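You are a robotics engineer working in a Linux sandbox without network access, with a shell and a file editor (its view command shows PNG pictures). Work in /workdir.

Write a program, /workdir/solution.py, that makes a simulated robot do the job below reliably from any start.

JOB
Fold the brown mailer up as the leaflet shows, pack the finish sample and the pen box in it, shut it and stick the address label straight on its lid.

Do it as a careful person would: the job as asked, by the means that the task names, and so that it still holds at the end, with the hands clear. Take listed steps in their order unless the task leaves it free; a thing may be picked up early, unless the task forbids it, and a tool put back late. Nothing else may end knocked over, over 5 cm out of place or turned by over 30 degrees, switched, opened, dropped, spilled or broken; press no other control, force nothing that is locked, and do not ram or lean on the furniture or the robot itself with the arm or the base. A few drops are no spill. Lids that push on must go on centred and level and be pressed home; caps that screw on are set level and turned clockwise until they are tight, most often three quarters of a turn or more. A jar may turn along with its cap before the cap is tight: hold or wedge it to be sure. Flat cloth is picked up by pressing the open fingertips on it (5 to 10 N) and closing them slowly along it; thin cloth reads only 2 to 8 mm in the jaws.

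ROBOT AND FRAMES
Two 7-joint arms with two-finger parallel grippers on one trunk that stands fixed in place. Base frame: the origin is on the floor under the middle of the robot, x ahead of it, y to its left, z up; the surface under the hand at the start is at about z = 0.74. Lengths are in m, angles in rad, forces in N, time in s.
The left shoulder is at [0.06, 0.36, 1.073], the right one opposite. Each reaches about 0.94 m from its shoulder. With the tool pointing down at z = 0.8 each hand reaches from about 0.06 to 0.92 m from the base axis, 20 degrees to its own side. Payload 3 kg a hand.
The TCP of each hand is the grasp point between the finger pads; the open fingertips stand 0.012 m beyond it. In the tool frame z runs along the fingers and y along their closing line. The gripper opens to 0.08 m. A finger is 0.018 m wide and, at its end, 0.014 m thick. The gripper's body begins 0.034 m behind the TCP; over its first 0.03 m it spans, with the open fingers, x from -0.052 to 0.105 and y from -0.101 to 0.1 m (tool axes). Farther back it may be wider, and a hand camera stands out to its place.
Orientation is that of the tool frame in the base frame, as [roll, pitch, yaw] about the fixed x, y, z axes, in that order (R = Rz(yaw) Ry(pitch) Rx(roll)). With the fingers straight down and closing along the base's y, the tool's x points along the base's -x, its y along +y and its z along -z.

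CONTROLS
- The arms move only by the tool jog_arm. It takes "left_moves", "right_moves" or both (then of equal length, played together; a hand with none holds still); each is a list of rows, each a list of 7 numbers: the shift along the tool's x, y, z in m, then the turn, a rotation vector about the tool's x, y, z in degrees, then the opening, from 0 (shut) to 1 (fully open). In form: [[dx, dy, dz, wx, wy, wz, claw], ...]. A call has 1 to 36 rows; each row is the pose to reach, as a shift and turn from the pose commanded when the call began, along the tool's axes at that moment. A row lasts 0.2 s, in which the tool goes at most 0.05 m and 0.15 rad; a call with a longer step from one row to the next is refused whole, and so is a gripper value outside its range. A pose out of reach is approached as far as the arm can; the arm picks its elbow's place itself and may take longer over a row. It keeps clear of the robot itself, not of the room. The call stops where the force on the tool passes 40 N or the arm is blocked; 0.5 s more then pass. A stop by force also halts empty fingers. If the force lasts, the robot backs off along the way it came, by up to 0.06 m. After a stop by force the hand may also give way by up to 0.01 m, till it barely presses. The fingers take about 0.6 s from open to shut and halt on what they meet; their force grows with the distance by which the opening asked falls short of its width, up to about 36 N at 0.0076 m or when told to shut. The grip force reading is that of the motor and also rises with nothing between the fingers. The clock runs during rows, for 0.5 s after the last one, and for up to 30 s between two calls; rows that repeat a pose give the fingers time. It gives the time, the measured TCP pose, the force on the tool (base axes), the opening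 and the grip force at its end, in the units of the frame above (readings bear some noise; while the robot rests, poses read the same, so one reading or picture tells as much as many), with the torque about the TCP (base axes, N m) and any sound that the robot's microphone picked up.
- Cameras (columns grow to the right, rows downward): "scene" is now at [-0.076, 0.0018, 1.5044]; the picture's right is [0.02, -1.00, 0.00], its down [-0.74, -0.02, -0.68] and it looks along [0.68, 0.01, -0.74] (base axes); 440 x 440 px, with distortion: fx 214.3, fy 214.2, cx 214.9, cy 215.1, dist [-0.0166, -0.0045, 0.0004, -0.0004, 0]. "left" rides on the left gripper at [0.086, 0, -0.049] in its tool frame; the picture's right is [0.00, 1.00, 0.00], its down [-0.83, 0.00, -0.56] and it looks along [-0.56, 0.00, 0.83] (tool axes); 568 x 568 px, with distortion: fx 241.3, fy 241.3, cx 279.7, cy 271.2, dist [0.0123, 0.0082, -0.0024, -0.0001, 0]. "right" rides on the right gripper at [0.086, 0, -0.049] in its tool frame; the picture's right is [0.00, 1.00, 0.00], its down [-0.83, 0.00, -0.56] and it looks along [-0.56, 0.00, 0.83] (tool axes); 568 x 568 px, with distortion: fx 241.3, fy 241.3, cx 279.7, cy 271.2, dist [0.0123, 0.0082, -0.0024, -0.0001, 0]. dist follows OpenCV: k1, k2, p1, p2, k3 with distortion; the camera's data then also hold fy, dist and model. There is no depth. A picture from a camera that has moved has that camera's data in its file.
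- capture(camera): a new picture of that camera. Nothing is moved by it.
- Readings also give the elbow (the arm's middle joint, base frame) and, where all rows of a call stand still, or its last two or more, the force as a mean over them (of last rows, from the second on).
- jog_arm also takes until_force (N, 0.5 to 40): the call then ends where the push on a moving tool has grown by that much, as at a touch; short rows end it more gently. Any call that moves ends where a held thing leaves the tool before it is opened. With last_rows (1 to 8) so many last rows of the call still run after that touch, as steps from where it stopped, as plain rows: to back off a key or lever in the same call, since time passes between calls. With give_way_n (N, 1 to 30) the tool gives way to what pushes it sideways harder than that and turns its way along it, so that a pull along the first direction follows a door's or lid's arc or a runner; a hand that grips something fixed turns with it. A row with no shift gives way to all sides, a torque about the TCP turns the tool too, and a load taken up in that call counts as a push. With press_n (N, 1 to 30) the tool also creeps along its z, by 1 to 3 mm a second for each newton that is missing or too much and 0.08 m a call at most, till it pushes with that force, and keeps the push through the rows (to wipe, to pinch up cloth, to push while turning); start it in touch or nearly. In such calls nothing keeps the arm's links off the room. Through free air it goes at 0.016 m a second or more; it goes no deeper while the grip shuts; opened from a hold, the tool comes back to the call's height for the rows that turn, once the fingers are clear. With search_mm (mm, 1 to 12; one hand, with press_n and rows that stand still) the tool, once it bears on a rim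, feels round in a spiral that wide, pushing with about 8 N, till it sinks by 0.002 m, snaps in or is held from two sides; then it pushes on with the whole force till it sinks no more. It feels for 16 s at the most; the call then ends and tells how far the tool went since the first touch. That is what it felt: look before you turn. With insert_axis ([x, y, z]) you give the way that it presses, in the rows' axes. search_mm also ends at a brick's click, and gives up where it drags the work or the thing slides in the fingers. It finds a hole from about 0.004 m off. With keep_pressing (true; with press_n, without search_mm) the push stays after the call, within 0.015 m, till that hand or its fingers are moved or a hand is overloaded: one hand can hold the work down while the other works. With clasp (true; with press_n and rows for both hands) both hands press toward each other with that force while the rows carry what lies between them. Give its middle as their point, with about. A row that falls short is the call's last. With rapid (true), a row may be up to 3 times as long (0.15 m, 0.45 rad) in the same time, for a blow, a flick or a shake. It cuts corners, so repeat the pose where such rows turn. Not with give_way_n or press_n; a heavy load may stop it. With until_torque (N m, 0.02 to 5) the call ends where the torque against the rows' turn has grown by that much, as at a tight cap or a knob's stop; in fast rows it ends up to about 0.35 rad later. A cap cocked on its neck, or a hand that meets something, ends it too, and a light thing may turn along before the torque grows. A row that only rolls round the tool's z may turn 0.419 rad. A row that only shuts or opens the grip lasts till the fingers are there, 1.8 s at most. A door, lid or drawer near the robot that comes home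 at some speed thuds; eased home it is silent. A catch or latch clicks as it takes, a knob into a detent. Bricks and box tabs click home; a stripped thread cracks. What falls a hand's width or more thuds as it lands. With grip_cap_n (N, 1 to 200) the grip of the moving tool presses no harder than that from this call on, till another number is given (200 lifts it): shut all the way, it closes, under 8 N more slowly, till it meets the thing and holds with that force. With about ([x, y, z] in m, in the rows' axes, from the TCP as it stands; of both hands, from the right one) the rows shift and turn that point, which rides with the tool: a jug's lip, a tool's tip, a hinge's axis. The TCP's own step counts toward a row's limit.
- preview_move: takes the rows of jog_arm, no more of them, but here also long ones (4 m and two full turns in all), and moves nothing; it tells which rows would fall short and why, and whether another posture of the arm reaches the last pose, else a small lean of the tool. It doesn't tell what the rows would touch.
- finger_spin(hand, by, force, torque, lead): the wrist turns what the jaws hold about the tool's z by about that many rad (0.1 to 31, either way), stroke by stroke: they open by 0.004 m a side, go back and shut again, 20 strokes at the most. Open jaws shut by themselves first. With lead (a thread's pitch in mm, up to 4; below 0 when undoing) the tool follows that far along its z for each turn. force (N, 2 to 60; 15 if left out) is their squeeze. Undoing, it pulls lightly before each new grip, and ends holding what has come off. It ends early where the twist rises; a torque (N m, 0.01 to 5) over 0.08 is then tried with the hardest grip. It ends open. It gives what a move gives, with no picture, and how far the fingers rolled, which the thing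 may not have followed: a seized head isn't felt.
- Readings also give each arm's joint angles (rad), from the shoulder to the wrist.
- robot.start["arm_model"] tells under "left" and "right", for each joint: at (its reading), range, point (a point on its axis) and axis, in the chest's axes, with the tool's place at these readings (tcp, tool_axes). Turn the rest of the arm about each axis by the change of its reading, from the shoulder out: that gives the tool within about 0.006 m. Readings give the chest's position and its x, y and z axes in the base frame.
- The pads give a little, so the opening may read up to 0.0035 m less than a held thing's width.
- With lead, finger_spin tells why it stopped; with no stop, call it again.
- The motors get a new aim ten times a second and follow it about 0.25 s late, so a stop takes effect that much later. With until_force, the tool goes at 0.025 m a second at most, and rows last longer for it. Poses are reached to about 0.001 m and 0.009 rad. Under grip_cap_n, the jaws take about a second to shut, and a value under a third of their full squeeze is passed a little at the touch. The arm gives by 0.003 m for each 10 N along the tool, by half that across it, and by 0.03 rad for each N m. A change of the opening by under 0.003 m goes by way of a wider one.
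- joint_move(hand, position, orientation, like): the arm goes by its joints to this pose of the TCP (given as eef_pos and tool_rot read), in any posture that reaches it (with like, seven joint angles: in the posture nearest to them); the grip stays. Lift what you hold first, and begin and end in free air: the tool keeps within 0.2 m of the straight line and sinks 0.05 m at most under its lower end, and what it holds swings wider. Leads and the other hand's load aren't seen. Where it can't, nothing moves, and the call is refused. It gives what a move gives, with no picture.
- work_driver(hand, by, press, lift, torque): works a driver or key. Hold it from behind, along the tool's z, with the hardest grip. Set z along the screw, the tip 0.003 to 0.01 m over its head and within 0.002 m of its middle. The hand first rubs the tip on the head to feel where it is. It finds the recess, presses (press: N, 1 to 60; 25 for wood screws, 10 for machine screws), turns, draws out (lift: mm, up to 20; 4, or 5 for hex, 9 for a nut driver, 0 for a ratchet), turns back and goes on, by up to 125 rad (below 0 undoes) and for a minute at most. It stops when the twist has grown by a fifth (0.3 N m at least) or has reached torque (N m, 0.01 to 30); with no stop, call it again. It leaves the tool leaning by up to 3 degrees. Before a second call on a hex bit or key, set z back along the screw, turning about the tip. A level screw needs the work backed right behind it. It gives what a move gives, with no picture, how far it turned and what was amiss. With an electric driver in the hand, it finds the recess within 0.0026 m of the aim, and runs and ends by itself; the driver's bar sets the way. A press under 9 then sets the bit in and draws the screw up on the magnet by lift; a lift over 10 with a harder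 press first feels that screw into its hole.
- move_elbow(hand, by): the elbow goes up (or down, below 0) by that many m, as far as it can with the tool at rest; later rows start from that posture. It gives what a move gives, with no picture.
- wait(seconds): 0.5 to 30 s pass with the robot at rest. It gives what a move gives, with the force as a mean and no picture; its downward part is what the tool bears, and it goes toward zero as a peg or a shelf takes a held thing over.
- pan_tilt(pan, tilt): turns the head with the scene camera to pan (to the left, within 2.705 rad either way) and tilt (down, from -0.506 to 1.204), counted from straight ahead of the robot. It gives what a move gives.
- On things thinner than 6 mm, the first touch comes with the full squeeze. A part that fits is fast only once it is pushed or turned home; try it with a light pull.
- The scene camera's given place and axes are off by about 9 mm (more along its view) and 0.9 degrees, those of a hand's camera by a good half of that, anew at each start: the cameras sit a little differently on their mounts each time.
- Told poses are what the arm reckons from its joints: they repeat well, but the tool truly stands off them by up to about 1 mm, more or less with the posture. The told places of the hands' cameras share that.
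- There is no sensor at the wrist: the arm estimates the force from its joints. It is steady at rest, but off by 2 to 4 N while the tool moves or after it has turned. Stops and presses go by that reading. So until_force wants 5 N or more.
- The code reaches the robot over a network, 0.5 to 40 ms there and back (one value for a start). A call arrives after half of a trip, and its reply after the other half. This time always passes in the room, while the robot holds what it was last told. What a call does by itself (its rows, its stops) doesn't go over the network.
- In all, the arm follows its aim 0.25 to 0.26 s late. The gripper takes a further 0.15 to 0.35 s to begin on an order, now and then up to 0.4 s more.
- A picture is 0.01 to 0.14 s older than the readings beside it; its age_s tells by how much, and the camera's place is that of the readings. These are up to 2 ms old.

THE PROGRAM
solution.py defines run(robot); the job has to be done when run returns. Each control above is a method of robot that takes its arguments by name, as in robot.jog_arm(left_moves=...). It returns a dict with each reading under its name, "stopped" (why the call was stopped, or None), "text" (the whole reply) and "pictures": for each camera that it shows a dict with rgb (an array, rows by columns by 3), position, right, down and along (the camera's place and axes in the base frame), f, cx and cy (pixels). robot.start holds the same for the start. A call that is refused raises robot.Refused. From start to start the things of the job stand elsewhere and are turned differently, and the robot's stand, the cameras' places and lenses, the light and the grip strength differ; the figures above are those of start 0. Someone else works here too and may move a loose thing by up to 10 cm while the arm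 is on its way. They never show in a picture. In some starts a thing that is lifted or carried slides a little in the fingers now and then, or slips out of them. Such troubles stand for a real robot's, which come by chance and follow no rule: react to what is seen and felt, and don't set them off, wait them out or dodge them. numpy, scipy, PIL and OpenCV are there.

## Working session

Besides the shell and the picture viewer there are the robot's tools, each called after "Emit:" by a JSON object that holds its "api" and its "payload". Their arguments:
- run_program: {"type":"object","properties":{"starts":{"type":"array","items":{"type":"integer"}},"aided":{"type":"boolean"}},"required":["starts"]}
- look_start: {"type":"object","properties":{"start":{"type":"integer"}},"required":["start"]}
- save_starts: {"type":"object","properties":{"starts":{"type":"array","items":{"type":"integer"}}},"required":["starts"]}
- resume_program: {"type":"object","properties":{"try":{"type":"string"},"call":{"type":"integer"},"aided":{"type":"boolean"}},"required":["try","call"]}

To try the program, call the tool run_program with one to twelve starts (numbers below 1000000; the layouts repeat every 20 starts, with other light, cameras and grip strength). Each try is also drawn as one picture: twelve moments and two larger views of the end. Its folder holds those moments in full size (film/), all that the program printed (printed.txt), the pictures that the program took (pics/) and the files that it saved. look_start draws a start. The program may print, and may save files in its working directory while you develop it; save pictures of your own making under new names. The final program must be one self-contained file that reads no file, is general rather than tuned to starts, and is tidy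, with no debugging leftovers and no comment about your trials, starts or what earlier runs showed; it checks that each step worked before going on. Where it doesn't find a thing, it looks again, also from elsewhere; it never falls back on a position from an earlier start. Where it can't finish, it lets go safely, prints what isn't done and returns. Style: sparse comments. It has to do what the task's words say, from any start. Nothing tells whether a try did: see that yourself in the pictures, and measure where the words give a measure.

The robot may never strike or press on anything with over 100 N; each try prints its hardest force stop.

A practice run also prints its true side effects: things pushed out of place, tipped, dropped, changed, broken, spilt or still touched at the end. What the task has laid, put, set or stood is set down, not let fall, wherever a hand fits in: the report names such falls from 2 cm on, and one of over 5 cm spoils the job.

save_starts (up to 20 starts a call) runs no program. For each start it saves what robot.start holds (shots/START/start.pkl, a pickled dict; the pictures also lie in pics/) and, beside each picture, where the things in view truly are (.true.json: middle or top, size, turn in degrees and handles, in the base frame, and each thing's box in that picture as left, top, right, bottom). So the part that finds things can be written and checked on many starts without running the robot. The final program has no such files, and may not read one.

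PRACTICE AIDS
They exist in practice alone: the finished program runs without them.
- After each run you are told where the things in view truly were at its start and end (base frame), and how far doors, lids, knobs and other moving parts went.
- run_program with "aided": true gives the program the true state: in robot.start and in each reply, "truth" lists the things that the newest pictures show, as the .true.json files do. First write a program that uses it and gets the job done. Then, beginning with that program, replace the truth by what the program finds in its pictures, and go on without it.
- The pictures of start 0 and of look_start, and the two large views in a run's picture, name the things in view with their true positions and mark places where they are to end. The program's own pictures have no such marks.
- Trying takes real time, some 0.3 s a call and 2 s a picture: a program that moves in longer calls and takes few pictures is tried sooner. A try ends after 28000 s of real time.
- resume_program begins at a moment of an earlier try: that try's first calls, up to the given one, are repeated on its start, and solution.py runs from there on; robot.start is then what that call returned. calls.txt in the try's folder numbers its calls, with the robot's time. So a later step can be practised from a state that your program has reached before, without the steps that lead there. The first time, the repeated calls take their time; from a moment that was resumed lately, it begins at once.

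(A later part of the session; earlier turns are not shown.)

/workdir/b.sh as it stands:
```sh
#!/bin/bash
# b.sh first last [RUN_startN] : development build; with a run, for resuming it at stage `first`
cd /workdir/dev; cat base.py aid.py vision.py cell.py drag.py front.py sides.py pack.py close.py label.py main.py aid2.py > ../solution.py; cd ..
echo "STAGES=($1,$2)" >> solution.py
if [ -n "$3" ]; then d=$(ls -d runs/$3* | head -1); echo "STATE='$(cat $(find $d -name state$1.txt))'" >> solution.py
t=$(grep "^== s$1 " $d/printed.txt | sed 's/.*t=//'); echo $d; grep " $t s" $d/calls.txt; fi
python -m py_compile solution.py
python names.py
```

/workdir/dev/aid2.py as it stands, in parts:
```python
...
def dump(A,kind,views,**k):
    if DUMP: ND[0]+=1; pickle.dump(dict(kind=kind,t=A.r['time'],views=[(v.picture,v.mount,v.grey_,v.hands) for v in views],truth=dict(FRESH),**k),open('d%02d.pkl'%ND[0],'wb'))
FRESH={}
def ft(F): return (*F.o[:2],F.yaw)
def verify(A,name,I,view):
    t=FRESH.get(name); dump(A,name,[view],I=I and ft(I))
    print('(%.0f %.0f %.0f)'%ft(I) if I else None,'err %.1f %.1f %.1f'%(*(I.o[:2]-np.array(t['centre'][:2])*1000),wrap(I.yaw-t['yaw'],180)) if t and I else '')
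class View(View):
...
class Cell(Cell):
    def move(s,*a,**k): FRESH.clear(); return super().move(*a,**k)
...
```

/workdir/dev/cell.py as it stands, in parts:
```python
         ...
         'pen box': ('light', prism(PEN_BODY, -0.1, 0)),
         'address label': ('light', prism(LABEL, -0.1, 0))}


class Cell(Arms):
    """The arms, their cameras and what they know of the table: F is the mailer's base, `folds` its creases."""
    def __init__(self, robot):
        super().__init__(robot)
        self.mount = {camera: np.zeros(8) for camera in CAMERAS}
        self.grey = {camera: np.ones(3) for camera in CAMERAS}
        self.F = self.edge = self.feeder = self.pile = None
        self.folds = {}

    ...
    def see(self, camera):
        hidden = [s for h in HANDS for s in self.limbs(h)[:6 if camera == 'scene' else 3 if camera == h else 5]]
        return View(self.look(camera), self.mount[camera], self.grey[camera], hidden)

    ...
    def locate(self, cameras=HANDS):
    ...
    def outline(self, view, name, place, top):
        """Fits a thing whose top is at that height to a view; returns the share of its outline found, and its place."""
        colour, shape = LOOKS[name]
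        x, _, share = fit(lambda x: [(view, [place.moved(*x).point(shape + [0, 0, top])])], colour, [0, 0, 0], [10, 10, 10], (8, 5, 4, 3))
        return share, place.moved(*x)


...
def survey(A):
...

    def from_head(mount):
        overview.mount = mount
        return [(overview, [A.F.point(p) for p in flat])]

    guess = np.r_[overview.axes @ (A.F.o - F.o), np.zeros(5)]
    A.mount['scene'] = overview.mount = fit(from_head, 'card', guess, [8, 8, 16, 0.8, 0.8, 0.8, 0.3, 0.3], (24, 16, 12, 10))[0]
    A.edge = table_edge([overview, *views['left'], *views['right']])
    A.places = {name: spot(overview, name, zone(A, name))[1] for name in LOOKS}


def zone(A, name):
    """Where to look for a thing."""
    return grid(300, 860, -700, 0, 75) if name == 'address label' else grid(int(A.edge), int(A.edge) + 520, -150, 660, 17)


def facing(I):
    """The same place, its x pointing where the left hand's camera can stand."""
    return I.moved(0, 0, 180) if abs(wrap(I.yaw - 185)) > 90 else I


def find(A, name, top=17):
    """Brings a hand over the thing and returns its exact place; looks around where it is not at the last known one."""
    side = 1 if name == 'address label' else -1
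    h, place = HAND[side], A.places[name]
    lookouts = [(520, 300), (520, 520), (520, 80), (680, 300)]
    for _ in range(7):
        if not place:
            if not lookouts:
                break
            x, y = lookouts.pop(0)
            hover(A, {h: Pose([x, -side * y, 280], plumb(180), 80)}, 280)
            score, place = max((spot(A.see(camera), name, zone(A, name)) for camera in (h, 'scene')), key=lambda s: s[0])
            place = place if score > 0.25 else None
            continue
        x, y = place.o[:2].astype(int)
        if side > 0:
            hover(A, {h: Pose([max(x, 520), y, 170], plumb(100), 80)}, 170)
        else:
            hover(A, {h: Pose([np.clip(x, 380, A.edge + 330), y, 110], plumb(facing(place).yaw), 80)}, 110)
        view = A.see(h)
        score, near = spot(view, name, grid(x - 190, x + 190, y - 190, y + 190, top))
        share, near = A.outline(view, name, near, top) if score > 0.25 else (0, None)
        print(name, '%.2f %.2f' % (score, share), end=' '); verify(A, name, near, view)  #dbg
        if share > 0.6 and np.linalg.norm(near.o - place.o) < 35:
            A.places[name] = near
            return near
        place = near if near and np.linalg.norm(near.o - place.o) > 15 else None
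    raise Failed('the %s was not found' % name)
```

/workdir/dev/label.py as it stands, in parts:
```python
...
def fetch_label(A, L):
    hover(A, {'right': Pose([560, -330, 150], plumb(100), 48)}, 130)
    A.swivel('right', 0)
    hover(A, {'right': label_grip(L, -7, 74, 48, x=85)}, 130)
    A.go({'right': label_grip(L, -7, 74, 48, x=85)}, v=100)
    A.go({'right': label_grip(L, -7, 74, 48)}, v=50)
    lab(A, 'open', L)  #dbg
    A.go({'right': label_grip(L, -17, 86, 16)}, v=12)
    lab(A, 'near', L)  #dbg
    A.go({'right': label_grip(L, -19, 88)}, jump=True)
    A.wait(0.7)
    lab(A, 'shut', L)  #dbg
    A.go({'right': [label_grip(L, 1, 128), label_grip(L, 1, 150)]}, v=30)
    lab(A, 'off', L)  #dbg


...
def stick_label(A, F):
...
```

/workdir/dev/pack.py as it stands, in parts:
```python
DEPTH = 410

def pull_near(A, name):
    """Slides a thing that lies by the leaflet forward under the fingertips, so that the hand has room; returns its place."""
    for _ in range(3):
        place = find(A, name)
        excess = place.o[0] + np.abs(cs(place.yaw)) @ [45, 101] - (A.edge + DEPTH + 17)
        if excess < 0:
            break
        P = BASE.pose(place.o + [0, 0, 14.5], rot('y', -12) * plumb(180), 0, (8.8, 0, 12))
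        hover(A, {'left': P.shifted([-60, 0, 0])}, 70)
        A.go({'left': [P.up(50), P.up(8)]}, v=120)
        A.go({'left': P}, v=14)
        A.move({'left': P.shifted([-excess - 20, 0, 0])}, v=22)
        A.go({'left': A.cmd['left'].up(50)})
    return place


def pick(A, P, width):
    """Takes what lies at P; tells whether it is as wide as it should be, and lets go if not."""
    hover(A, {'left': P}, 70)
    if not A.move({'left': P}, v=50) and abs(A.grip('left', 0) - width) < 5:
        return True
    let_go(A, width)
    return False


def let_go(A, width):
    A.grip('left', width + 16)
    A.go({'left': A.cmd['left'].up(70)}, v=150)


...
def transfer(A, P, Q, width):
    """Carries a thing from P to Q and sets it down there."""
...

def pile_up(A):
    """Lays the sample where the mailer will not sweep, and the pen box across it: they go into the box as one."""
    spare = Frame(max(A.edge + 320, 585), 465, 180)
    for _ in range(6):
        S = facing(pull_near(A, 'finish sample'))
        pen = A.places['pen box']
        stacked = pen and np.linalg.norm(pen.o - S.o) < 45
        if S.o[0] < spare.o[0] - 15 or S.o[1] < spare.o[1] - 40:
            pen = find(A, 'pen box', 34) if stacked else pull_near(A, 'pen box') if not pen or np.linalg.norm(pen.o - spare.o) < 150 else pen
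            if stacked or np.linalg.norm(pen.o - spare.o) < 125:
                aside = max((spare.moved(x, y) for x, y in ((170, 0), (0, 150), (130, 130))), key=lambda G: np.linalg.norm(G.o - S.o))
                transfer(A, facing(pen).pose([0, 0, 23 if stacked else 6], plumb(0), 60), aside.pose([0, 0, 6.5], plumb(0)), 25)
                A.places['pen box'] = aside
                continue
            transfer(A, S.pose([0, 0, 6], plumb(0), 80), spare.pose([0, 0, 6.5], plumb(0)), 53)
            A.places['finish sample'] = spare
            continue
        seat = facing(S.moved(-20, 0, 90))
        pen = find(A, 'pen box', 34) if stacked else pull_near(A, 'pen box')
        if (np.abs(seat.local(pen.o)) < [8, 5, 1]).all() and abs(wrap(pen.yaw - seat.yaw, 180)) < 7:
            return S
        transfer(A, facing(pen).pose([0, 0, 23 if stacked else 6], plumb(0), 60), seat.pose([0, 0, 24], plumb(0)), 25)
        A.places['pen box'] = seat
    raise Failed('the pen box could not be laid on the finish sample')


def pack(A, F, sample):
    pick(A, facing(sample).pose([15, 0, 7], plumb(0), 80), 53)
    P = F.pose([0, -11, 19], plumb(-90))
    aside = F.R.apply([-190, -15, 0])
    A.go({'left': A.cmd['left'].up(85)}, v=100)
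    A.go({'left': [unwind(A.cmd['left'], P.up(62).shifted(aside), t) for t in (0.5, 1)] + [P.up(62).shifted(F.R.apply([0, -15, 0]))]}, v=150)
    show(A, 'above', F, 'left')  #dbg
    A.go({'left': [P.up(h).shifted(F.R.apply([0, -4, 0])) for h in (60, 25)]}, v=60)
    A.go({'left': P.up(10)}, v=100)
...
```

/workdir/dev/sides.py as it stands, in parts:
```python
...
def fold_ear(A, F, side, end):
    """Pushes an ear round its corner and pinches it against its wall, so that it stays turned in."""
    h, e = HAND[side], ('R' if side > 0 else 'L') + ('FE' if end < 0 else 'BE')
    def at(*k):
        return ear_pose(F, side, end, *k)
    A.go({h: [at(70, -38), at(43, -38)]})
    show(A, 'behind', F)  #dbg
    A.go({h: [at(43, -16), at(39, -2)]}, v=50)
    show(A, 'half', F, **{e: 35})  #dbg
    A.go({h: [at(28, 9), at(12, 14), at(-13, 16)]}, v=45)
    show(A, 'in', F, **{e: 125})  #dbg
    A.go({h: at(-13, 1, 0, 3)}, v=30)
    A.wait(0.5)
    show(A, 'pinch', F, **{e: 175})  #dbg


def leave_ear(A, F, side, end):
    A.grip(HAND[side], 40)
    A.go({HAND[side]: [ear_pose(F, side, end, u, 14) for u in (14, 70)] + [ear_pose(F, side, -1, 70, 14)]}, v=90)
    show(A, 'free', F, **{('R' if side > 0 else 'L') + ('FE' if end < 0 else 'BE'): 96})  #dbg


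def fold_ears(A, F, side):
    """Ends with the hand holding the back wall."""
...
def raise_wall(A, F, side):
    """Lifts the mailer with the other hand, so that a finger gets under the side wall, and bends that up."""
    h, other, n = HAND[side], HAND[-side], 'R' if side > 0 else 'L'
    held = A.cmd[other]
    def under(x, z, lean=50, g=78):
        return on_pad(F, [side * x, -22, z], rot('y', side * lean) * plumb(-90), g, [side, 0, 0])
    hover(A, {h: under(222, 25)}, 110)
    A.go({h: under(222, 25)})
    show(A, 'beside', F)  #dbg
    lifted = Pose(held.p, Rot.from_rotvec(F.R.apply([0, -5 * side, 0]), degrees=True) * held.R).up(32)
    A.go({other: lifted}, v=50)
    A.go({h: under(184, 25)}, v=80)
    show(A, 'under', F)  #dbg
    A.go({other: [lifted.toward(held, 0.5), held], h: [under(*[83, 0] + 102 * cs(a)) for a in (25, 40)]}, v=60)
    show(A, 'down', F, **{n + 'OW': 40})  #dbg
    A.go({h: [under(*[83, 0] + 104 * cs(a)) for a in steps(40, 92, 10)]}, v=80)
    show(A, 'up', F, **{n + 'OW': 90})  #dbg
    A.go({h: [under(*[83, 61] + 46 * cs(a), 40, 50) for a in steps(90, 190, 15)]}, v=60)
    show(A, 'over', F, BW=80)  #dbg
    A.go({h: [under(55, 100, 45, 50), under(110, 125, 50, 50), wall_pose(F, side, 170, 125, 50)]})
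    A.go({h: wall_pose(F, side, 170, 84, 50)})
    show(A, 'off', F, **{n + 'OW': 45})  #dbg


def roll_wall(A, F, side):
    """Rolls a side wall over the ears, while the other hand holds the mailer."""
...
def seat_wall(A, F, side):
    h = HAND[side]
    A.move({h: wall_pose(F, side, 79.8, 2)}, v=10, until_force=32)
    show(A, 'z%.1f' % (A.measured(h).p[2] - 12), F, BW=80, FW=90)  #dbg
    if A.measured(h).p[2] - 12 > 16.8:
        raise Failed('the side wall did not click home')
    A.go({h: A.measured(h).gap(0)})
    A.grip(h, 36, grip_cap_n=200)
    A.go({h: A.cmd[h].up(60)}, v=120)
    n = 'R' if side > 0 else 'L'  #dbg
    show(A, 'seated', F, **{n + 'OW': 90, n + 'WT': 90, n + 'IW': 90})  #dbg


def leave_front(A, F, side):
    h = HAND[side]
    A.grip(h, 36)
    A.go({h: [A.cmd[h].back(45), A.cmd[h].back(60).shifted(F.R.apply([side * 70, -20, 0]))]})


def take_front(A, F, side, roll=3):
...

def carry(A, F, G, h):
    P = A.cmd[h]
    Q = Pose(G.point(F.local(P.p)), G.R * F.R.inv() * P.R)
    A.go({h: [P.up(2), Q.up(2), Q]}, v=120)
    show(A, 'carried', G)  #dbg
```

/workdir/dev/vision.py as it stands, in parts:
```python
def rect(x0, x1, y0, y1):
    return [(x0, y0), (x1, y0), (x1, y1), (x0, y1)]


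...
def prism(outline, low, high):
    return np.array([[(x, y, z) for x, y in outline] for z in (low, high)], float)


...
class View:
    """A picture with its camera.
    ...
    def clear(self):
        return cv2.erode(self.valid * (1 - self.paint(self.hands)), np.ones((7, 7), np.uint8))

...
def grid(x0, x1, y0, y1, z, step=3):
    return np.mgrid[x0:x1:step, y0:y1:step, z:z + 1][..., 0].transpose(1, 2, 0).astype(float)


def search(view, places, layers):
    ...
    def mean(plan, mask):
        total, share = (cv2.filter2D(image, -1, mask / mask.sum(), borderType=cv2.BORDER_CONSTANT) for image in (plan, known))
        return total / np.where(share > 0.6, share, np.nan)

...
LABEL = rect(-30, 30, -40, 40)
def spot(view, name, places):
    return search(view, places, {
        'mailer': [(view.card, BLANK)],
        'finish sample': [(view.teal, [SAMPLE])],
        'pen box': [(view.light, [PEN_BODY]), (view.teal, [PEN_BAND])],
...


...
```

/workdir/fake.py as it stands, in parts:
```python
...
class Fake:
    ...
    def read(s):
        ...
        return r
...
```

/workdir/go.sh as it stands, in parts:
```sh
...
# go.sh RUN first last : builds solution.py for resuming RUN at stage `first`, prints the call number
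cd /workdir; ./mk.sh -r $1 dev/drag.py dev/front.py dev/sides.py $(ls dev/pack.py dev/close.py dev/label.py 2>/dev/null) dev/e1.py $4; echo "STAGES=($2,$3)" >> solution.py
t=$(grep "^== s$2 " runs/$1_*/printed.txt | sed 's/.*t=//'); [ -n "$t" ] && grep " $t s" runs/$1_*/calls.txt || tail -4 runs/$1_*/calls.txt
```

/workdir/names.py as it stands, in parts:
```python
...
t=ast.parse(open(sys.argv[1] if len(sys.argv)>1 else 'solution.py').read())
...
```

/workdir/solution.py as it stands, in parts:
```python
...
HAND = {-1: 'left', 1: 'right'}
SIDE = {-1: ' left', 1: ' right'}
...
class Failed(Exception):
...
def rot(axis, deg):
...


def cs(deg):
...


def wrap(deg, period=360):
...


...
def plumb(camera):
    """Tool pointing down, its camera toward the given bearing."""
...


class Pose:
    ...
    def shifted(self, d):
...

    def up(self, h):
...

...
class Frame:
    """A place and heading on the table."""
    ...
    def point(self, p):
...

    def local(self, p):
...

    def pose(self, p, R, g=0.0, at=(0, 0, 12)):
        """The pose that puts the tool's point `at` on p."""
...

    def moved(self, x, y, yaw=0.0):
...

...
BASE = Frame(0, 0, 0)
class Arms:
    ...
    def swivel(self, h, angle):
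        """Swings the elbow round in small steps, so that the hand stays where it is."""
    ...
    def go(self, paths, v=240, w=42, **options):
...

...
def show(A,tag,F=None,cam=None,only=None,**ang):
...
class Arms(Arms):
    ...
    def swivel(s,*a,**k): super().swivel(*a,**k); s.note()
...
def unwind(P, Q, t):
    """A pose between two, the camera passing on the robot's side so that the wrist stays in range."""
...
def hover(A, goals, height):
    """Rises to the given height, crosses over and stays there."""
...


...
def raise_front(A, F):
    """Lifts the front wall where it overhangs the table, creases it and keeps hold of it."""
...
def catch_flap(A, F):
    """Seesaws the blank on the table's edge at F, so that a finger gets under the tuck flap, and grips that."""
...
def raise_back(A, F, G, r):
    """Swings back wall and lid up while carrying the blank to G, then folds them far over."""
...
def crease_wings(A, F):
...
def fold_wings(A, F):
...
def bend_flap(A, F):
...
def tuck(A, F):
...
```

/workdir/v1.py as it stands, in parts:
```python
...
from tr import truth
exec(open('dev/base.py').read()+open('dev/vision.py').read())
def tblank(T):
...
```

```bash
cd /workdir && python - <<'E'
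s=open('dev/cell.py').read()
i=s.index('def find(')
s=s[:i]+'''def inspect(A, view, name, place):
    """The thing's exact place and the height of its top, if the view shows it near the given place."""
    x, y = place.o[:2].astype(int)
    if name == 'finish sample':
        pen, top = inspect(A, view, 'pen box', place)
        if pen:
            view.hands = view.hands + [pen.point(prism(rect(-56, 56, -13, 13), top - 17, top))]
    tops = TOPS[name]
    score, near = spot(view, name, grid(x - 190, x + 190, y - 190, y + 190, sum(tops) // len(tops)))
    share, near, top = max(((*A.outline(view, name, near, top), top) for top in tops), key=lambda s: s[0]) if score > 0.25 else (0, 0, 0)
    verify(A, name, near, view, '%.2f %.2f top %d' % (score, share, top))  #dbg
    return (near, top) if share > 0.7 else (None, None)


def find(A, name):
    """Brings a hand over the thing and returns its place and height; looks around where it is not at the last known place."""
    side = 1 if name == 'address label' else -1
    h, place = HAND[side], A.places[name]
    lookouts = [(520, 300), (520, 520), (520, 80), (640, 300)]
    for _ in range(9):
        if place:
            x, y, _ = place.o
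            P = Pose([max(x, 520), y, 170], plumb(100), 80) if side > 0 else \\
                Pose([np.clip(x, 380, A.edge + DEPTH - 60), y, 110], plumb(facing(place).yaw), 80)
            hover(A, {h: P}, P.p[2])
            near, top = inspect(A, A.see(h), name, place)
            if near and np.linalg.norm(near.o - place.o) < 35:
                A.places[name] = near
                return near, top
            place = near
        elif lookouts:
            x, y = lookouts.pop(0)
            hover(A, {h: Pose([x, -side * y, 280], plumb(180), 80)}, 280)
            score, place = max((spot(A.see(camera), name, zone(A, name)) for camera in (h, 'scene')), key=lambda s: s[0])
            place = place if score > 0.25 else None
    raise Failed('the %s was not found' % name)
'''
s=s.replace("         'address label': ('light', prism(LABEL, -0.1, 0))}\n","         'address label': ('light', prism(LABEL, -0.1, 0))}\nTOPS = {'finish sample': (17,), 'pen box': (17, 34), 'address label': (75,)}\n")
s=s.replace("[10, 10, 10], (8, 5, 4, 3))","[10, 10, 10], (12, 8, 5, 3))")
s=s.replace("        self.F = self.edge = self.feeder = self.pile = None\n        self.folds = {}","        self.F = self.edge = None\n        self.folds, self.seen, self.places = {}, {}, {}")
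s=s.replace("    A.places = {name","    print('edge %.1f' % A.edge, A.mount['scene'].round(1).tolist())  #dbg\n    A.places = {name")
open('dev/cell.py','w').write(s)
s=open('dev/vision.py').read()
s=s.replace("np.where(share > 0.6, share","np.where(share > 0.4, share")
open('dev/vision.py','w').write(s)
s=open('dev/aid2.py').read()
s=s.replace("def verify(A,name,I,view):","def verify(A,name,I,view,txt):").replace("dump(A,name,[view],I=I and ft(I))\n    print(","dump(A,name,[view],I=I and ft(I))\n    if I: print(name[:3],txt,")
open('dev/aid2.py','w').write(s)
s=open('dev/pack.py').read()
i=s.index('def pull_near');j=s.index('def pick(')
s=s[:i]+'''def pull_near(A, name):
    """Finds a thing; where it lies by the leaflet, slides it forward under the fingertips, so that the hand has room."""
    for _ in range(3):
        place, top = find(A, name)
        excess = place.o[0] + np.abs(cs(place.yaw)) @ [32, 101] - (A.edge + DEPTH + 17)
        if excess < 0 or place.o[1] > 410:
            break
        P = BASE.pose(place.o + [0, 0, top - 2.5], rot('y', -12) * plumb(180), 0, (8.8, 0, 12))
        hover(A, {'left': P.shifted([-60, 0, 0])}, 70)
        A.go({'left': [P.up(50), P.up(8)]}, v=120)
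        A.go({'left': P}, v=14)
        A.move({'left': P.shifted([-excess - 10, 0, 0])}, v=22)
        A.go({'left': A.cmd['left'].up(50)})
        A.places[name] = Frame(place.o[0] - excess - 10, place.o[1], place.yaw)
    return facing(place), top


'''+s[j:]
i=s.index('def pile_up')
s=s[:i]+'''def pile_up(A):
    """Lays the sample clear of the work and the pen box across it, to go into the box as one; returns the sample's place."""
    spares = [Frame(x, y, 180) for x in (590, 645, 700) for y in (450, 495)]
    for _ in range(7):
        S, _ = pull_near(A, 'finish sample')
        if S.o[0] < 575 or S.o[1] < 435:
            pen = A.places['pen box'] or find(A, 'pen box')[0]
            spare = max(spares, key=lambda G: min(np.linalg.norm(G.o - pen.o), 135))
            transfer(A, S.pose([0, 0, 6], plumb(0), 80), spare.pose([0, 0, 6.5], plumb(0)), 53)
            A.places['finish sample'] = spare
            continue
        seat = facing(S.moved(-20, 0, 90))
        pen, top = pull_near(A, 'pen box')
        if top > 17 and (np.abs(seat.local(pen.o)) < [7, 5, 1]).all() and abs(wrap(pen.yaw - seat.yaw, 180)) < 7:
            return S
        transfer(A, pen.pose([0, 0, top - 11], plumb(0), 60), seat.pose([0, 0, 24], plumb(0)), 25)
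        A.places['pen box'] = seat
    raise Failed('the pen box could not be laid on the finish sample')


def pack(A):
    F = A.F
    pick(A, pile_up(A).pose([15, 0, 7], plumb(0), 80), 53)
    P = F.pose([0, -11, 19], plumb(-90))
    aside = F.R.apply([-190, -15, 0])
    A.go({'left': A.cmd['left'].up(85)}, v=100)
    A.go({'left': [unwind(A.cmd['left'], P.up(62).shifted(aside), t) for t in (0.5, 1)] + [P.up(62).shifted(F.R.apply([0, -15, 0]))]}, v=150)
    show(A, 'above', F, 'left')  #dbg
    A.go({'left': [P.up(h).shifted(F.R.apply([0, -4, 0])) for h in (60, 25)]}, v=60)
    A.go({'left': P.up(10)}, v=100)
    A.go({'left': P}, v=20)
    let_go(A, 51)
    show(A, 'packed', F, 'left')  #dbg
'''
open('dev/pack.py','w').write(s)
E
cat > dev/main.py <<'E'


def prepare(A):
    find(A, 'address label')
    pile_up(A)


def lookout(F, side, g=0):
    return F.pose([side * 200, -40, 120], plumb(-90 + side * 45), g)


def bench(A, y):
    return Frame(np.clip(A.edge + 225, 430, 480), y, -90)


def fold_front(A):
    raise_front(A, A.F)


def fold_back(A):
    F, G = Frame(A.edge + 7, A.F.o[1], -90), Frame(max(440, A.edge + 100), 125, -62)
    raise_back(A, F, G, catch_flap(A, F))
    A.F, A.folds = G, {'front': 70, 'back': 78, 'lid': 5, 'flap': 5}


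def to_bench(A):
    G = bench(A, 125)
    A.go({'left': lookout(G, -1).up(80), 'right': A.cmd['right'].up(100)})
    A.go({'left': lookout(G, -1), 'right': Pose(A.cmd['right'].p, plumb(-90), 44)})
    A.swivel('right', -0.2)
    A.swivel('left', 0)
    take_front(A, A.locate(), 1, 18)
    carry(A, G, 'right')
    A.folds['front'] = 87


def left_ears(A):
    F = A.locate()
    fold_ears(A, F, -1)
    leave_ear(A, F, -1, 1)
    raise_wall(A, F, -1)


def left_wall(A):
    F = A.locate()
    roll_wall(A, F, -1)
    leave_front(A, F, 1)
    fold_ears(A, F, 1)
    seat_wall(A, F, -1)


def right_wall(A):
    F = A.locate()
    take_front(A, F, -1)
    leave_ear(A, F, 1, 1)
    carry(A, bench(A, np.clip(A.places['address label'].point([0, 43, 0])[1] + 455, 125, 250)), 'left')
    raise_wall(A, A.locate(), 1)
    F = A.locate()
    roll_wall(A, F, 1)
    seat_wall(A, F, 1)


def settle(A):
    G = bench(A, 110)
    hover(A, {'right': lookout(G, 1)}, 130)
    carry(A, G, 'left')
    leave_front(A, G, -1)
    A.go({'left': lookout(G, -1)})
    A.locate()


def wings(A):
    A.go({'left': lookout(A.F, -1)})
    crease_wings(A, A.locate())
    A.folds.update({'wing left': 40, 'wing right': 40})


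def wings2(A):
    fold_wings(A, A.locate())
    A.folds.update({'wing left': 172, 'wing right': 95})


def flap(A):
    bend_flap(A, A.locate())
    A.folds.update({'wing left': 100, 'lid': 32, 'flap': 108})


def shut(A):
    tuck(A, A.locate())
    A.folds.update({'wing left': 90, 'wing right': 90, 'back': 91, 'lid': 91, 'flap': 89, 'front': 84})


def label(A):
    A.go({'left': A.cmd['left'].up(60)})
    fetch_label(A, find(A, 'address label')[0])


def stick(A):
    hover(A, {'left': lookout(A.F, -1)}, 120)
    stick_label(A, A.locate(('left', 'scene')))


JOB = (('finding the things', (survey, prepare)),
       ('folding the mailer', (align, fold_front, fold_back, to_bench, left_ears, left_wall, right_wall, settle)),
       ('packing it', (pack,)),
       ('shutting it', (wings, wings2, flap, shut)),
       ('labelling it', (label, stick)))
E
python - <<'E'
s=open('/workdir/dev/sides.py').read()
s=s.replace('''def carry(A, F, G, h):
    P = A.cmd[h]''','''def carry(A, G, h):
    F, P, A.F = A.F, A.cmd[h], G''')
s=s.replace('''    show(A, 'off', F,''','''    A.folds.update({'outer' + SIDE[side]: 46, 'ridge' + SIDE[side]: 40, 'inner' + SIDE[side]: 19, 'back': max(A.folds['back'], 81)})
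    show(A, 'off', F,''')
s=s.replace('''    n = 'R' if side > 0 else 'L'  #dbg''','''    A.folds.update({name + SIDE[side]: 90 for name in ('outer', 'ridge', 'inner', 'front ear', 'back ear')}, back=87)
    n = 'R' if side > 0 else 'L'  #dbg''')
s=s.replace('''    show(A, 'pinch', F, **{e: 175})''','''    A.folds[EARS[end] + SIDE[side]] = 172
    show(A, 'pinch', F, **{e: 175})''')
s=s.replace('''    show(A, 'free', F, **{('R\'''','''    A.folds[EARS[end] + SIDE[side]] = 93
    show(A, 'free', F, **{('R\'''')
s="\n\nEARS = {-1: 'front ear', 1: 'back ear'}\n"+s
open('/workdir/dev/sides.py','w').write(s)
s=open('/workdir/dev/label.py').read()
s=s.replace("""    hover(A, {'right': Pose([560, -330, 150], plumb(100), 48)}, 130)
""","""    L = L.moved(0, 0, 180) if wrap(L.yaw) > 0 else L
""")
open('/workdir/dev/label.py','w').write(s)
E
./b.sh 0 99; grep -n "EARS" solution.py | head; cat > off.py <<'E'
import pickle,glob,sys,numpy as np
G={}; exec(open('/workdir/solution.py').read(),G); G['DUMP']=0; globals().update({k:v for k,v in G.items() if not k.startswith('__')})
def load(run,n):
    d=pickle.load(open(glob.glob(f'/workdir/runs/{run}/**/d{n:02d}.pkl',recursive=True)[0],'rb'))
    d['views']=[View(*v) for v in d['views']]; FRESH.clear(); FRESH.update(d['truth']); return d
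def cell(d):
    A=Cell.__new__(Cell); A.folds=d.get('folds',{}); A.r={'time':d['t']}; return A
E
python - <<'E'
from off import *
for r in('071_start16','071_start19','071_start3'):
    for n in range(7,11):
        d=load(r,n); t=d['truth']['finish sample']; inspect(cell(d),d['views'][0],'finish sample',Frame(t['centre'][0]*1000,t['centre'][1]*1000,0))
E
```

```text
825:EARS = {-1: 'front ear', 1: 'back ear'}
850:    A.folds[EARS[end] + SIDE[side]] = 172
857:    A.folds[EARS[end] + SIDE[side]] = 93
pen 1.14 0.99 top 34 (604 468 -90) err -0.7 0.6 0.2
fin 0.91 0.98 top 17 (584 466 -180) err 0.2 0.4 0.2
pen 1.13 0.99 top 34 (605 468 -90) err -0.4 0.9 0.1
fin 0.93 0.89 top 17 (584 467 -180) err 0.4 0.8 0.4
pen 1.09 0.99 top 34 (604 467 -90) err -1.0 0.4 0.1
fin 0.90 0.95 top 17 (584 466 -180) err -0.1 -0.3 -0.5
pen 1.01 0.99 top 34 (604 468 -90) err -0.6 0.6 0.1
fin 0.91 0.95 top 17 (584 466 -180) err 0.1 -0.1 -0.4
pen 1.07 0.99 top 34 (684 465 -90) err -0.9 -0.0 0.3
fin 0.83 0.92 top 17 (665 465 -180) err -0.2 0.5 0.1
pen 1.07 0.99 top 34 (686 465 -90) err 0.6 -0.3 0.3
fin 0.93 0.87 top 17 (666 465 -181) err 0.9 -0.2 -0.5
pen 1.08 0.99 top 34 (686 465 -89) err 0.8 0.3 0.6
fin 0.90 0.89 top 17 (666 466 -180) err 0.9 1.0 0.3
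pen 1.30 0.97 top 34 (684 465 -90) err -0.6 0.3 0.1
fin 0.87 0.98 top 17 (665 466 -180) err -0.1 1.0 -0.4
pen 1.06 0.99 top 34 (633 467 -90) err -0.4 1.5 0.4
fin 0.90 0.90 top 17 (613 466 -179) err -1.0 1.6 0.7
pen 1.14 0.99 top 34 (633 467 -90) err -0.0 2.1 0.4
fin 0.84 0.98 top 17 (613 467 -180) err -0.7 2.6 0.2
pen 1.13 0.99 top 34 (633 467 -90) err 0.2 2.1 0.5
fin 0.84 0.98 top 17 (614 467 -180) err -0.4 2.7 0.3
pen 1.14 0.99 top 34 (633 466 -90) err -0.0 1.2 0.4
fin 0.93 0.86 top 17 (614 465 -180) err -0.4 0.6 -0.2
```

```bash
cd /workdir && cat >> dev/aid2.py <<'E'
import builtins,sys
def print(*a,**k):
    if 'robot_link' not in sys.argv[0] and 'solution' not in sys.argv[0]: return builtins.print(*a,**k)
    with open('log.txt','a') as f: builtins.print(*a,**k,file=f)
    if str(a[0])[:4] in('FAIL','Not ','Done'): builtins.print(*a,**k)
E
sed -i 's#\$d/printed.txt#$(find $d -name log.txt)#' b.sh; ./b.sh 0 99; ls runs/071_start16 runs/071_start16/*/ | head -30
cat > lg <<'E'
#!/bin/bash
# lg RUN_startN [first [last]] : log of those stages
f=$(find /workdir/runs/$1 -name log.txt); awk -v a=${2:-0} -v b=${3:-99} '/^== s/{s=substr($2,2)+0} s>=a&&s<=b' $f | cut -c1-${W:-170}
E
chmod +x lg
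```

```text
runs/071_start16:
calls.txt
d01.pkl
d02.pkl
d03.pkl
d04.pkl
d05.pkl
d06.pkl
d07.pkl
d08.pkl
d09.pkl
d10.pkl
film
film.png
pics
printed.txt
solution.py
state0.txt
state1.txt

runs/071_start16/film/:
00_0s.png
01_8s.png
02_14s.png
03_25s.png
04_39s.png
05_45s.png
06_60s.png
07_65s.png
08_71s.png
```

Emit:
{"api": "run_program", "payload": {"starts": [16,19,3], "aided": true}}

```text
start 16: the program ran to its end; ended at 245 s after 148 calls; force stops 0; side effects: parcel front is still touched; parcel left inner is still touched; picture: runs/072_start16/film.png
truly, at the start (base frame, m): brown mailer middle [0.455, 0.114, 0.741], turned -66.0 degrees; finish sample middle [0.369, 0.372, 0.748], turned 56.0 degrees; brown mailer inside top [0.458, 0.116, 0.743], turned -66.0 degrees; pen box middle [0.522, 0.359, 0.748], turned -124.0 degrees; address label middle [0.426, -0.245, 0.815], turned -100.0 degrees; leaflet middle [0.815, 0.008, 0.873], turned -94.0 degrees; brown mailer left lid wing middle [0.563, 0.265, 0.741], turned to 0.0 degrees (shut 90.0, open 0.0); brown mailer left back ear middle [0.485, 0.24, 0.741], turned to 0.0 degrees (shut 90.0, open 0.0); brown mailer right inner wall middle [0.528, -0.048, 0.741], turned to -0.0 degrees (shut 90.0, open 0.0); brown mailer left inner wall middle [0.382, 0.276, 0.741], turned to -0.0 degrees (shut 90.0, open 0.0); brown mailer right back ear middle [0.569, 0.053, 0.741], turned to 0.0 degrees (shut 90.0, open 0.0); brown mailer right wall top middle [0.514, -0.019, 0.741], turned to -0.0 degrees (shut 90.0, open 0.0); brown mailer right lid wing middle [0.64, 0.094, 0.741], turned to 0.0 degrees (shut 90.0, open 0.0); brown mailer left wall top middle [0.395, 0.247, 0.741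], turned to -0.0 degrees (shut 90.0, open 0.0); brown mailer right outer wall middle [0.501, 0.011, 0.741], turned to -0.0 degrees (shut 90.0, open 0.0); brown mailer left outer wall middle [0.408, 0.217, 0.741], turned to -0.0 degrees (shut 90.0, open 0.0)
truly, at the end (base frame, m): brown mailer middle [0.471, 0.124, 0.742], turned -90.0 degrees; finish sample middle [0.589, 0.496, 0.748], turned 1.0 degrees; brown mailer inside top [0.475, 0.124, 0.743], turned -90.0 degrees; pen box middle [0.609, 0.497, 0.765], turned -90.0 degrees; address label middle [0.426, -0.245, 0.815], turned -100.0 degrees; brown mailer left wall top middle [0.471, 0.212, 0.802], turned to 64.0 degrees (shut 90.0, open 0.0); brown mailer left inner wall middle [0.471, 0.181, 0.797], turned to 46.5 degrees (shut 90.0, open 0.0); brown mailer left front ear middle [0.44, 0.202, 0.771], turned to 94.5 degrees (shut 90.0, open 0.0); brown mailer left outer wall middle [0.471, 0.211, 0.771], turned to 83.3 degrees (shut 90.0, open 0.0); brown mailer right front ear middle [0.418, 0.022, 0.77], turned to 0.1 degrees (shut 90.0, open 0.0); brown mailer front wall middle [0.418, 0.124, 0.771], turned to 87.3 degrees (shut 90.0, open 0.0); brown mailer left back ear middle [0.507, 0.204, 0.774], turned to 89.4 degrees (shut 90.0, open 0.0); brown mailer right outer wall middle [0.47, 0.011, 0.742], turned to 0.8 degrees (shut 90.0, open 0.0); brown mailer left lid wing middle [0.545, 0.218, 0.848], turned to 1.4 degrees (shut 90.0, open 0.0); brown mailer back wall middle [0.529, 0.124, 0.77], turned to 75.9 degrees (shut 90.0, open 0.0); brown mailer right wall top middle [0.47, -0.022, 0.743], turned to 0.5 degrees (shut 90.0, open 0.0)
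truly, parts that move: brown mailer left lid wing turns from 90 (shut) to 0 (open) degrees: 0 at the start, 0 to 2 on the way, 1.4 at the end; brown mailer left back ear turns from 90 (shut) to 0 (open) degrees: 0 at the start, -1.1 to 172 on the way, 89.4 at the end; brown mailer right inner wall turns from 90 (shut) to 0 (open) degrees: -0 at the start, -0 to 2.2 on the way, 0.4 at the end; brown mailer left inner wall turns from 90 (shut) to 0 (open) degrees: -0 at the start, -0 to 57.5 on the way, 46.5 at the end; brown mailer right back ear turns from 90 (shut) to 0 (open) degrees: 0 at the start, -7.7 to 0.4 on the way, -1.1 at the end; brown mailer right wall top turns from 90 (shut) to 0 (open) degrees: -0 at the start, -0 to 1.4 on the way, 0.5 at the end; brown mailer right lid wing turns from 90 (shut) to 0 (open) degrees: 0 at the start, 0 to 0.4 on the way, 0.3 at the end; brown mailer left wall top turns from 90 (shut) to 0 (open) degrees: -0 at the start, -0.3 to 67.6 on the way, 64 at the end
FAILED a move was cut short: out of reach

start 19: the program ran to its end; ended at 291 s after 170 calls; force stops 1, the hardest at 40 N; side effects: parcel front is still touched; parcel left inner is still touched; picture: runs/072_start19/film.png
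truly, at the start (base frame, m): brown mailer middle [0.569, -0.123, 0.741], turned 18.0 degrees; finish sample middle [0.577, 0.19, 0.748], turned -26.0 degrees; brown mailer inside top [0.568, -0.119, 0.743], turned 18.0 degrees; pen box middle [0.731, 0.111, 0.748], turned -107.0 degrees; address label middle [0.599, -0.408, 0.815], turned -67.0 degrees; brown mailer right lid wing middle [0.607, 0.059, 0.741], turned to 0.0 degrees (shut 90.0, open 0.0); brown mailer tuck flap middle [0.495, 0.101, 0.741], turned to -0.0 degrees (shut 90.0, open 0.0); brown mailer lid middle [0.519, 0.029, 0.741], turned to -0.0 degrees (shut 90.0, open 0.0); brown mailer right back ear middle [0.641, -0.015, 0.741], turned to 0.0 degrees (shut 90.0, open 0.0); label feeder middle [0.639, -0.391, 0.777], turned -67.0 degrees; brown mailer back wall middle [0.543, -0.046, 0.741], turned to -0.0 degrees (shut 90.0, open 0.0); brown mailer left lid wing middle [0.43, 0.0, 0.741], turned to 0.0 degrees (shut 90.0, open 0.0); brown mailer right outer wall middle [0.676, -0.088, 0.741], turned to -0.0 degrees (shut 90.0, open 0.0); leaflet middle [0.881, -0.007, 0.873], turned -91.0 degrees; brown mailer right wall top middle [0.707, -0.077, 0.741], turned to -0.0 degrees (shut 90.0, open 0.0); brown mailer right inner wall middle [0.738, -0.067, 0.741], turned to -0.0 degrees (shut 90.0, open 0.0)
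truly, at the end (base frame, m): brown mailer middle [0.481, 0.124, 0.741], turned -90.0 degrees; finish sample middle [0.591, 0.45, 0.748], turned 0.0 degrees; brown mailer inside top [0.485, 0.124, 0.743], turned -90.0 degrees; pen box middle [0.61, 0.45, 0.765], turned -90.0 degrees; brown mailer left wall top middle [0.481, 0.211, 0.802], turned to 64.9 degrees (shut 90.0, open 0.0); brown mailer left inner wall middle [0.481, 0.18, 0.797], turned to 44.8 degrees (shut 90.0, open 0.0); brown mailer left front ear middle [0.451, 0.202, 0.771], turned to 94.7 degrees (shut 90.0, open 0.0); brown mailer left outer wall middle [0.481, 0.211, 0.771], turned to 84.2 degrees (shut 90.0, open 0.0); brown mailer right front ear middle [0.427, 0.022, 0.77], turned to -0.6 degrees (shut 90.0, open 0.0); brown mailer front wall middle [0.428, 0.125, 0.771], turned to 87.4 degrees (shut 90.0, open 0.0); brown mailer left back ear middle [0.517, 0.205, 0.774], turned to 87.7 degrees (shut 90.0, open 0.0); brown mailer right outer wall middle [0.48, 0.011, 0.742], turned to 0.7 degrees (shut 90.0, open 0.0); brown mailer left lid wing middle [0.554, 0.217, 0.848], turned to 1.4 degrees (shut 90.0, open 0.0); brown mailer back wall middle [0.539, 0.124, 0.77], turned to 76.2 degrees (shut 90.0, open 0.0); brown mailer right wall top middle [0.48, -0.022, 0.742], turned to 0.7 degrees (shut 90.0, open 0.0); brown mailer right back ear middle [0.539, 0.022, 0.769], turned to -1.0 degrees (shut 90.0, open 0.0)
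truly, parts that move: brown mailer right lid wing turns from 90 (shut) to 0 (open) degrees: 0 at the start, 0 to 0.5 on the way, 0.4 at the end; brown mailer tuck flap turns from 90 (shut) to 0 (open) degrees: -0 at the start, -30.3 to 89 on the way, 0.3 at the end; brown mailer lid turns from 90 (shut) to 0 (open) degrees: -0 at the start, -2.2 to 18.9 on the way, 5.4 at the end; brown mailer right back ear turns from 90 (shut) to 0 (open) degrees: 0 at the start, -8.6 to 0.4 on the way, -1 at the end; brown mailer back wall turns from 90 (shut) to 0 (open) degrees: -0 at the start, -3.6 to 96.2 on the way, 76.2 at the end; brown mailer left lid wing turns from 90 (shut) to 0 (open) degrees: 0 at the start, 0 to 2.4 on the way, 1.4 at the end; brown mailer right outer wall turns from 90 (shut) to 0 (open) degrees: -0 at the start, -2 to 2.6 on the way, 0.7 at the end; brown mailer right wall top turns from 90 (shut) to 0 (open) degrees: -0 at the start, -0.2 to 0.9 on the way, 0.7 at the end
FAILED a move was cut short: out of reach

start 3: the program ran to its end; ended at 333 s after 191 calls; force stops 1, the hardest at 40 N; side effects: parcel front is still touched; parcel left inner is still touched; picture: runs/072_start3/film.png
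truly, at the start (base frame, m): brown mailer middle [0.578, 0.047, 0.741], turned 73.0 degrees; finish sample middle [0.655, 0.292, 0.748], turned -96.0 degrees; brown mailer inside top [0.574, 0.048, 0.743], turned 73.0 degrees; pen box middle [0.418, 0.286, 0.748], turned -141.0 degrees; address label middle [0.437, -0.31, 0.815], turned -84.0 degrees; brown mailer left inner wall middle [0.526, -0.123, 0.741], turned to -0.0 degrees (shut 90.0, open 0.0); brown mailer left wall top middle [0.536, -0.093, 0.741], turned to -0.0 degrees (shut 90.0, open 0.0); brown mailer left outer wall middle [0.545, -0.061, 0.741], turned to -0.0 degrees (shut 90.0, open 0.0); brown mailer left back ear middle [0.472, -0.028, 0.741], turned to 0.0 degrees (shut 90.0, open 0.0); brown mailer right lid wing middle [0.451, 0.183, 0.741], turned to 0.0 degrees (shut 90.0, open 0.0); brown mailer left front ear middle [0.624, -0.074, 0.741], turned to -0.0 degrees (shut 90.0, open 0.0); brown mailer right back ear middle [0.532, 0.168, 0.741], turned to 0.0 degrees (shut 90.0, open 0.0); label feeder middle [0.479, -0.305, 0.777], turned -84.0 degrees; brown mailer left lid wing middle [0.397, 0.004, 0.741], turned to 0.0 degrees (shut 90.0, open 0.0); brown mailer lid middle [0.424, 0.094, 0.741], turned to -0.0 degrees (shut 90.0, open 0.0); brown mailer back wall middle [0.5, 0.071, 0.741], turned to -0.0 degrees (shut 90.0, open 0.0)
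truly, at the end (base frame, m): brown mailer middle [0.48, 0.125, 0.741], turned -90.0 degrees; finish sample middle [0.588, 0.45, 0.748], turned -180.0 degrees; brown mailer inside top [0.484, 0.125, 0.743], turned -90.0 degrees; pen box middle [0.608, 0.45, 0.765], turned -90.0 degrees; address label middle [0.437, -0.31, 0.815], turned -84.0 degrees; brown mailer left wall top middle [0.48, 0.211, 0.802], turned to 65.9 degrees (shut 90.0, open 0.0); brown mailer left inner wall middle [0.48, 0.18, 0.797], turned to 42.9 degrees (shut 90.0, open 0.0); brown mailer left front ear middle [0.45, 0.203, 0.771], turned to 94.6 degrees (shut 90.0, open 0.0); brown mailer left outer wall middle [0.48, 0.211, 0.771], turned to 84.3 degrees (shut 90.0, open 0.0); brown mailer right front ear middle [0.428, 0.022, 0.77], turned to -0.0 degrees (shut 90.0, open 0.0); brown mailer front wall middle [0.428, 0.125, 0.771], turned to 87.5 degrees (shut 90.0, open 0.0); brown mailer left back ear middle [0.516, 0.205, 0.774], turned to 87.8 degrees (shut 90.0, open 0.0); brown mailer right outer wall middle [0.48, 0.012, 0.742], turned to 0.8 degrees (shut 90.0, open 0.0); brown mailer left lid wing middle [0.551, 0.218, 0.849], turned to 1.4 degrees (shut 90.0, open 0.0); brown mailer back wall middle [0.538, 0.125, 0.77], turned to 77.3 degrees (shut 90.0, open 0.0); brown mailer right wall top middle [0.48, -0.021, 0.742], turned to 0.8 degrees (shut 90.0, open 0.0)
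truly, parts that move: brown mailer left inner wall turns from 90 (shut) to 0 (open) degrees: -0 at the start, -0 to 53.7 on the way, 42.9 at the end; brown mailer left wall top turns from 90 (shut) to 0 (open) degrees: -0 at the start, -0.6 to 70.7 on the way, 65.9 at the end; brown mailer left outer wall turns from 90 (shut) to 0 (open) degrees: -0 at the start, -0.3 to 90.5 on the way, 84.3 at the end; brown mailer left back ear turns from 90 (shut) to 0 (open) degrees: 0 at the start, -1.2 to 172 on the way, 87.8 at the end; brown mailer right lid wing turns from 90 (shut) to 0 (open) degrees: 0 at the start, 0 to 0.3 on the way, 0.3 at the end; brown mailer left front ear turns from 90 (shut) to 0 (open) degrees: -0 at the start, -0 to 172 on the way, 94.6 at the end; brown mailer right back ear turns from 90 (shut) to 0 (open) degrees: 0 at the start, -8.3 to 0.3 on the way, -1.2 at the end; brown mailer left lid wing turns from 90 (shut) to 0 (open) degrees: 0 at the start, 0 to 2 on the way, 1.4 at the end
FAILED a move was cut short: out of reach
```

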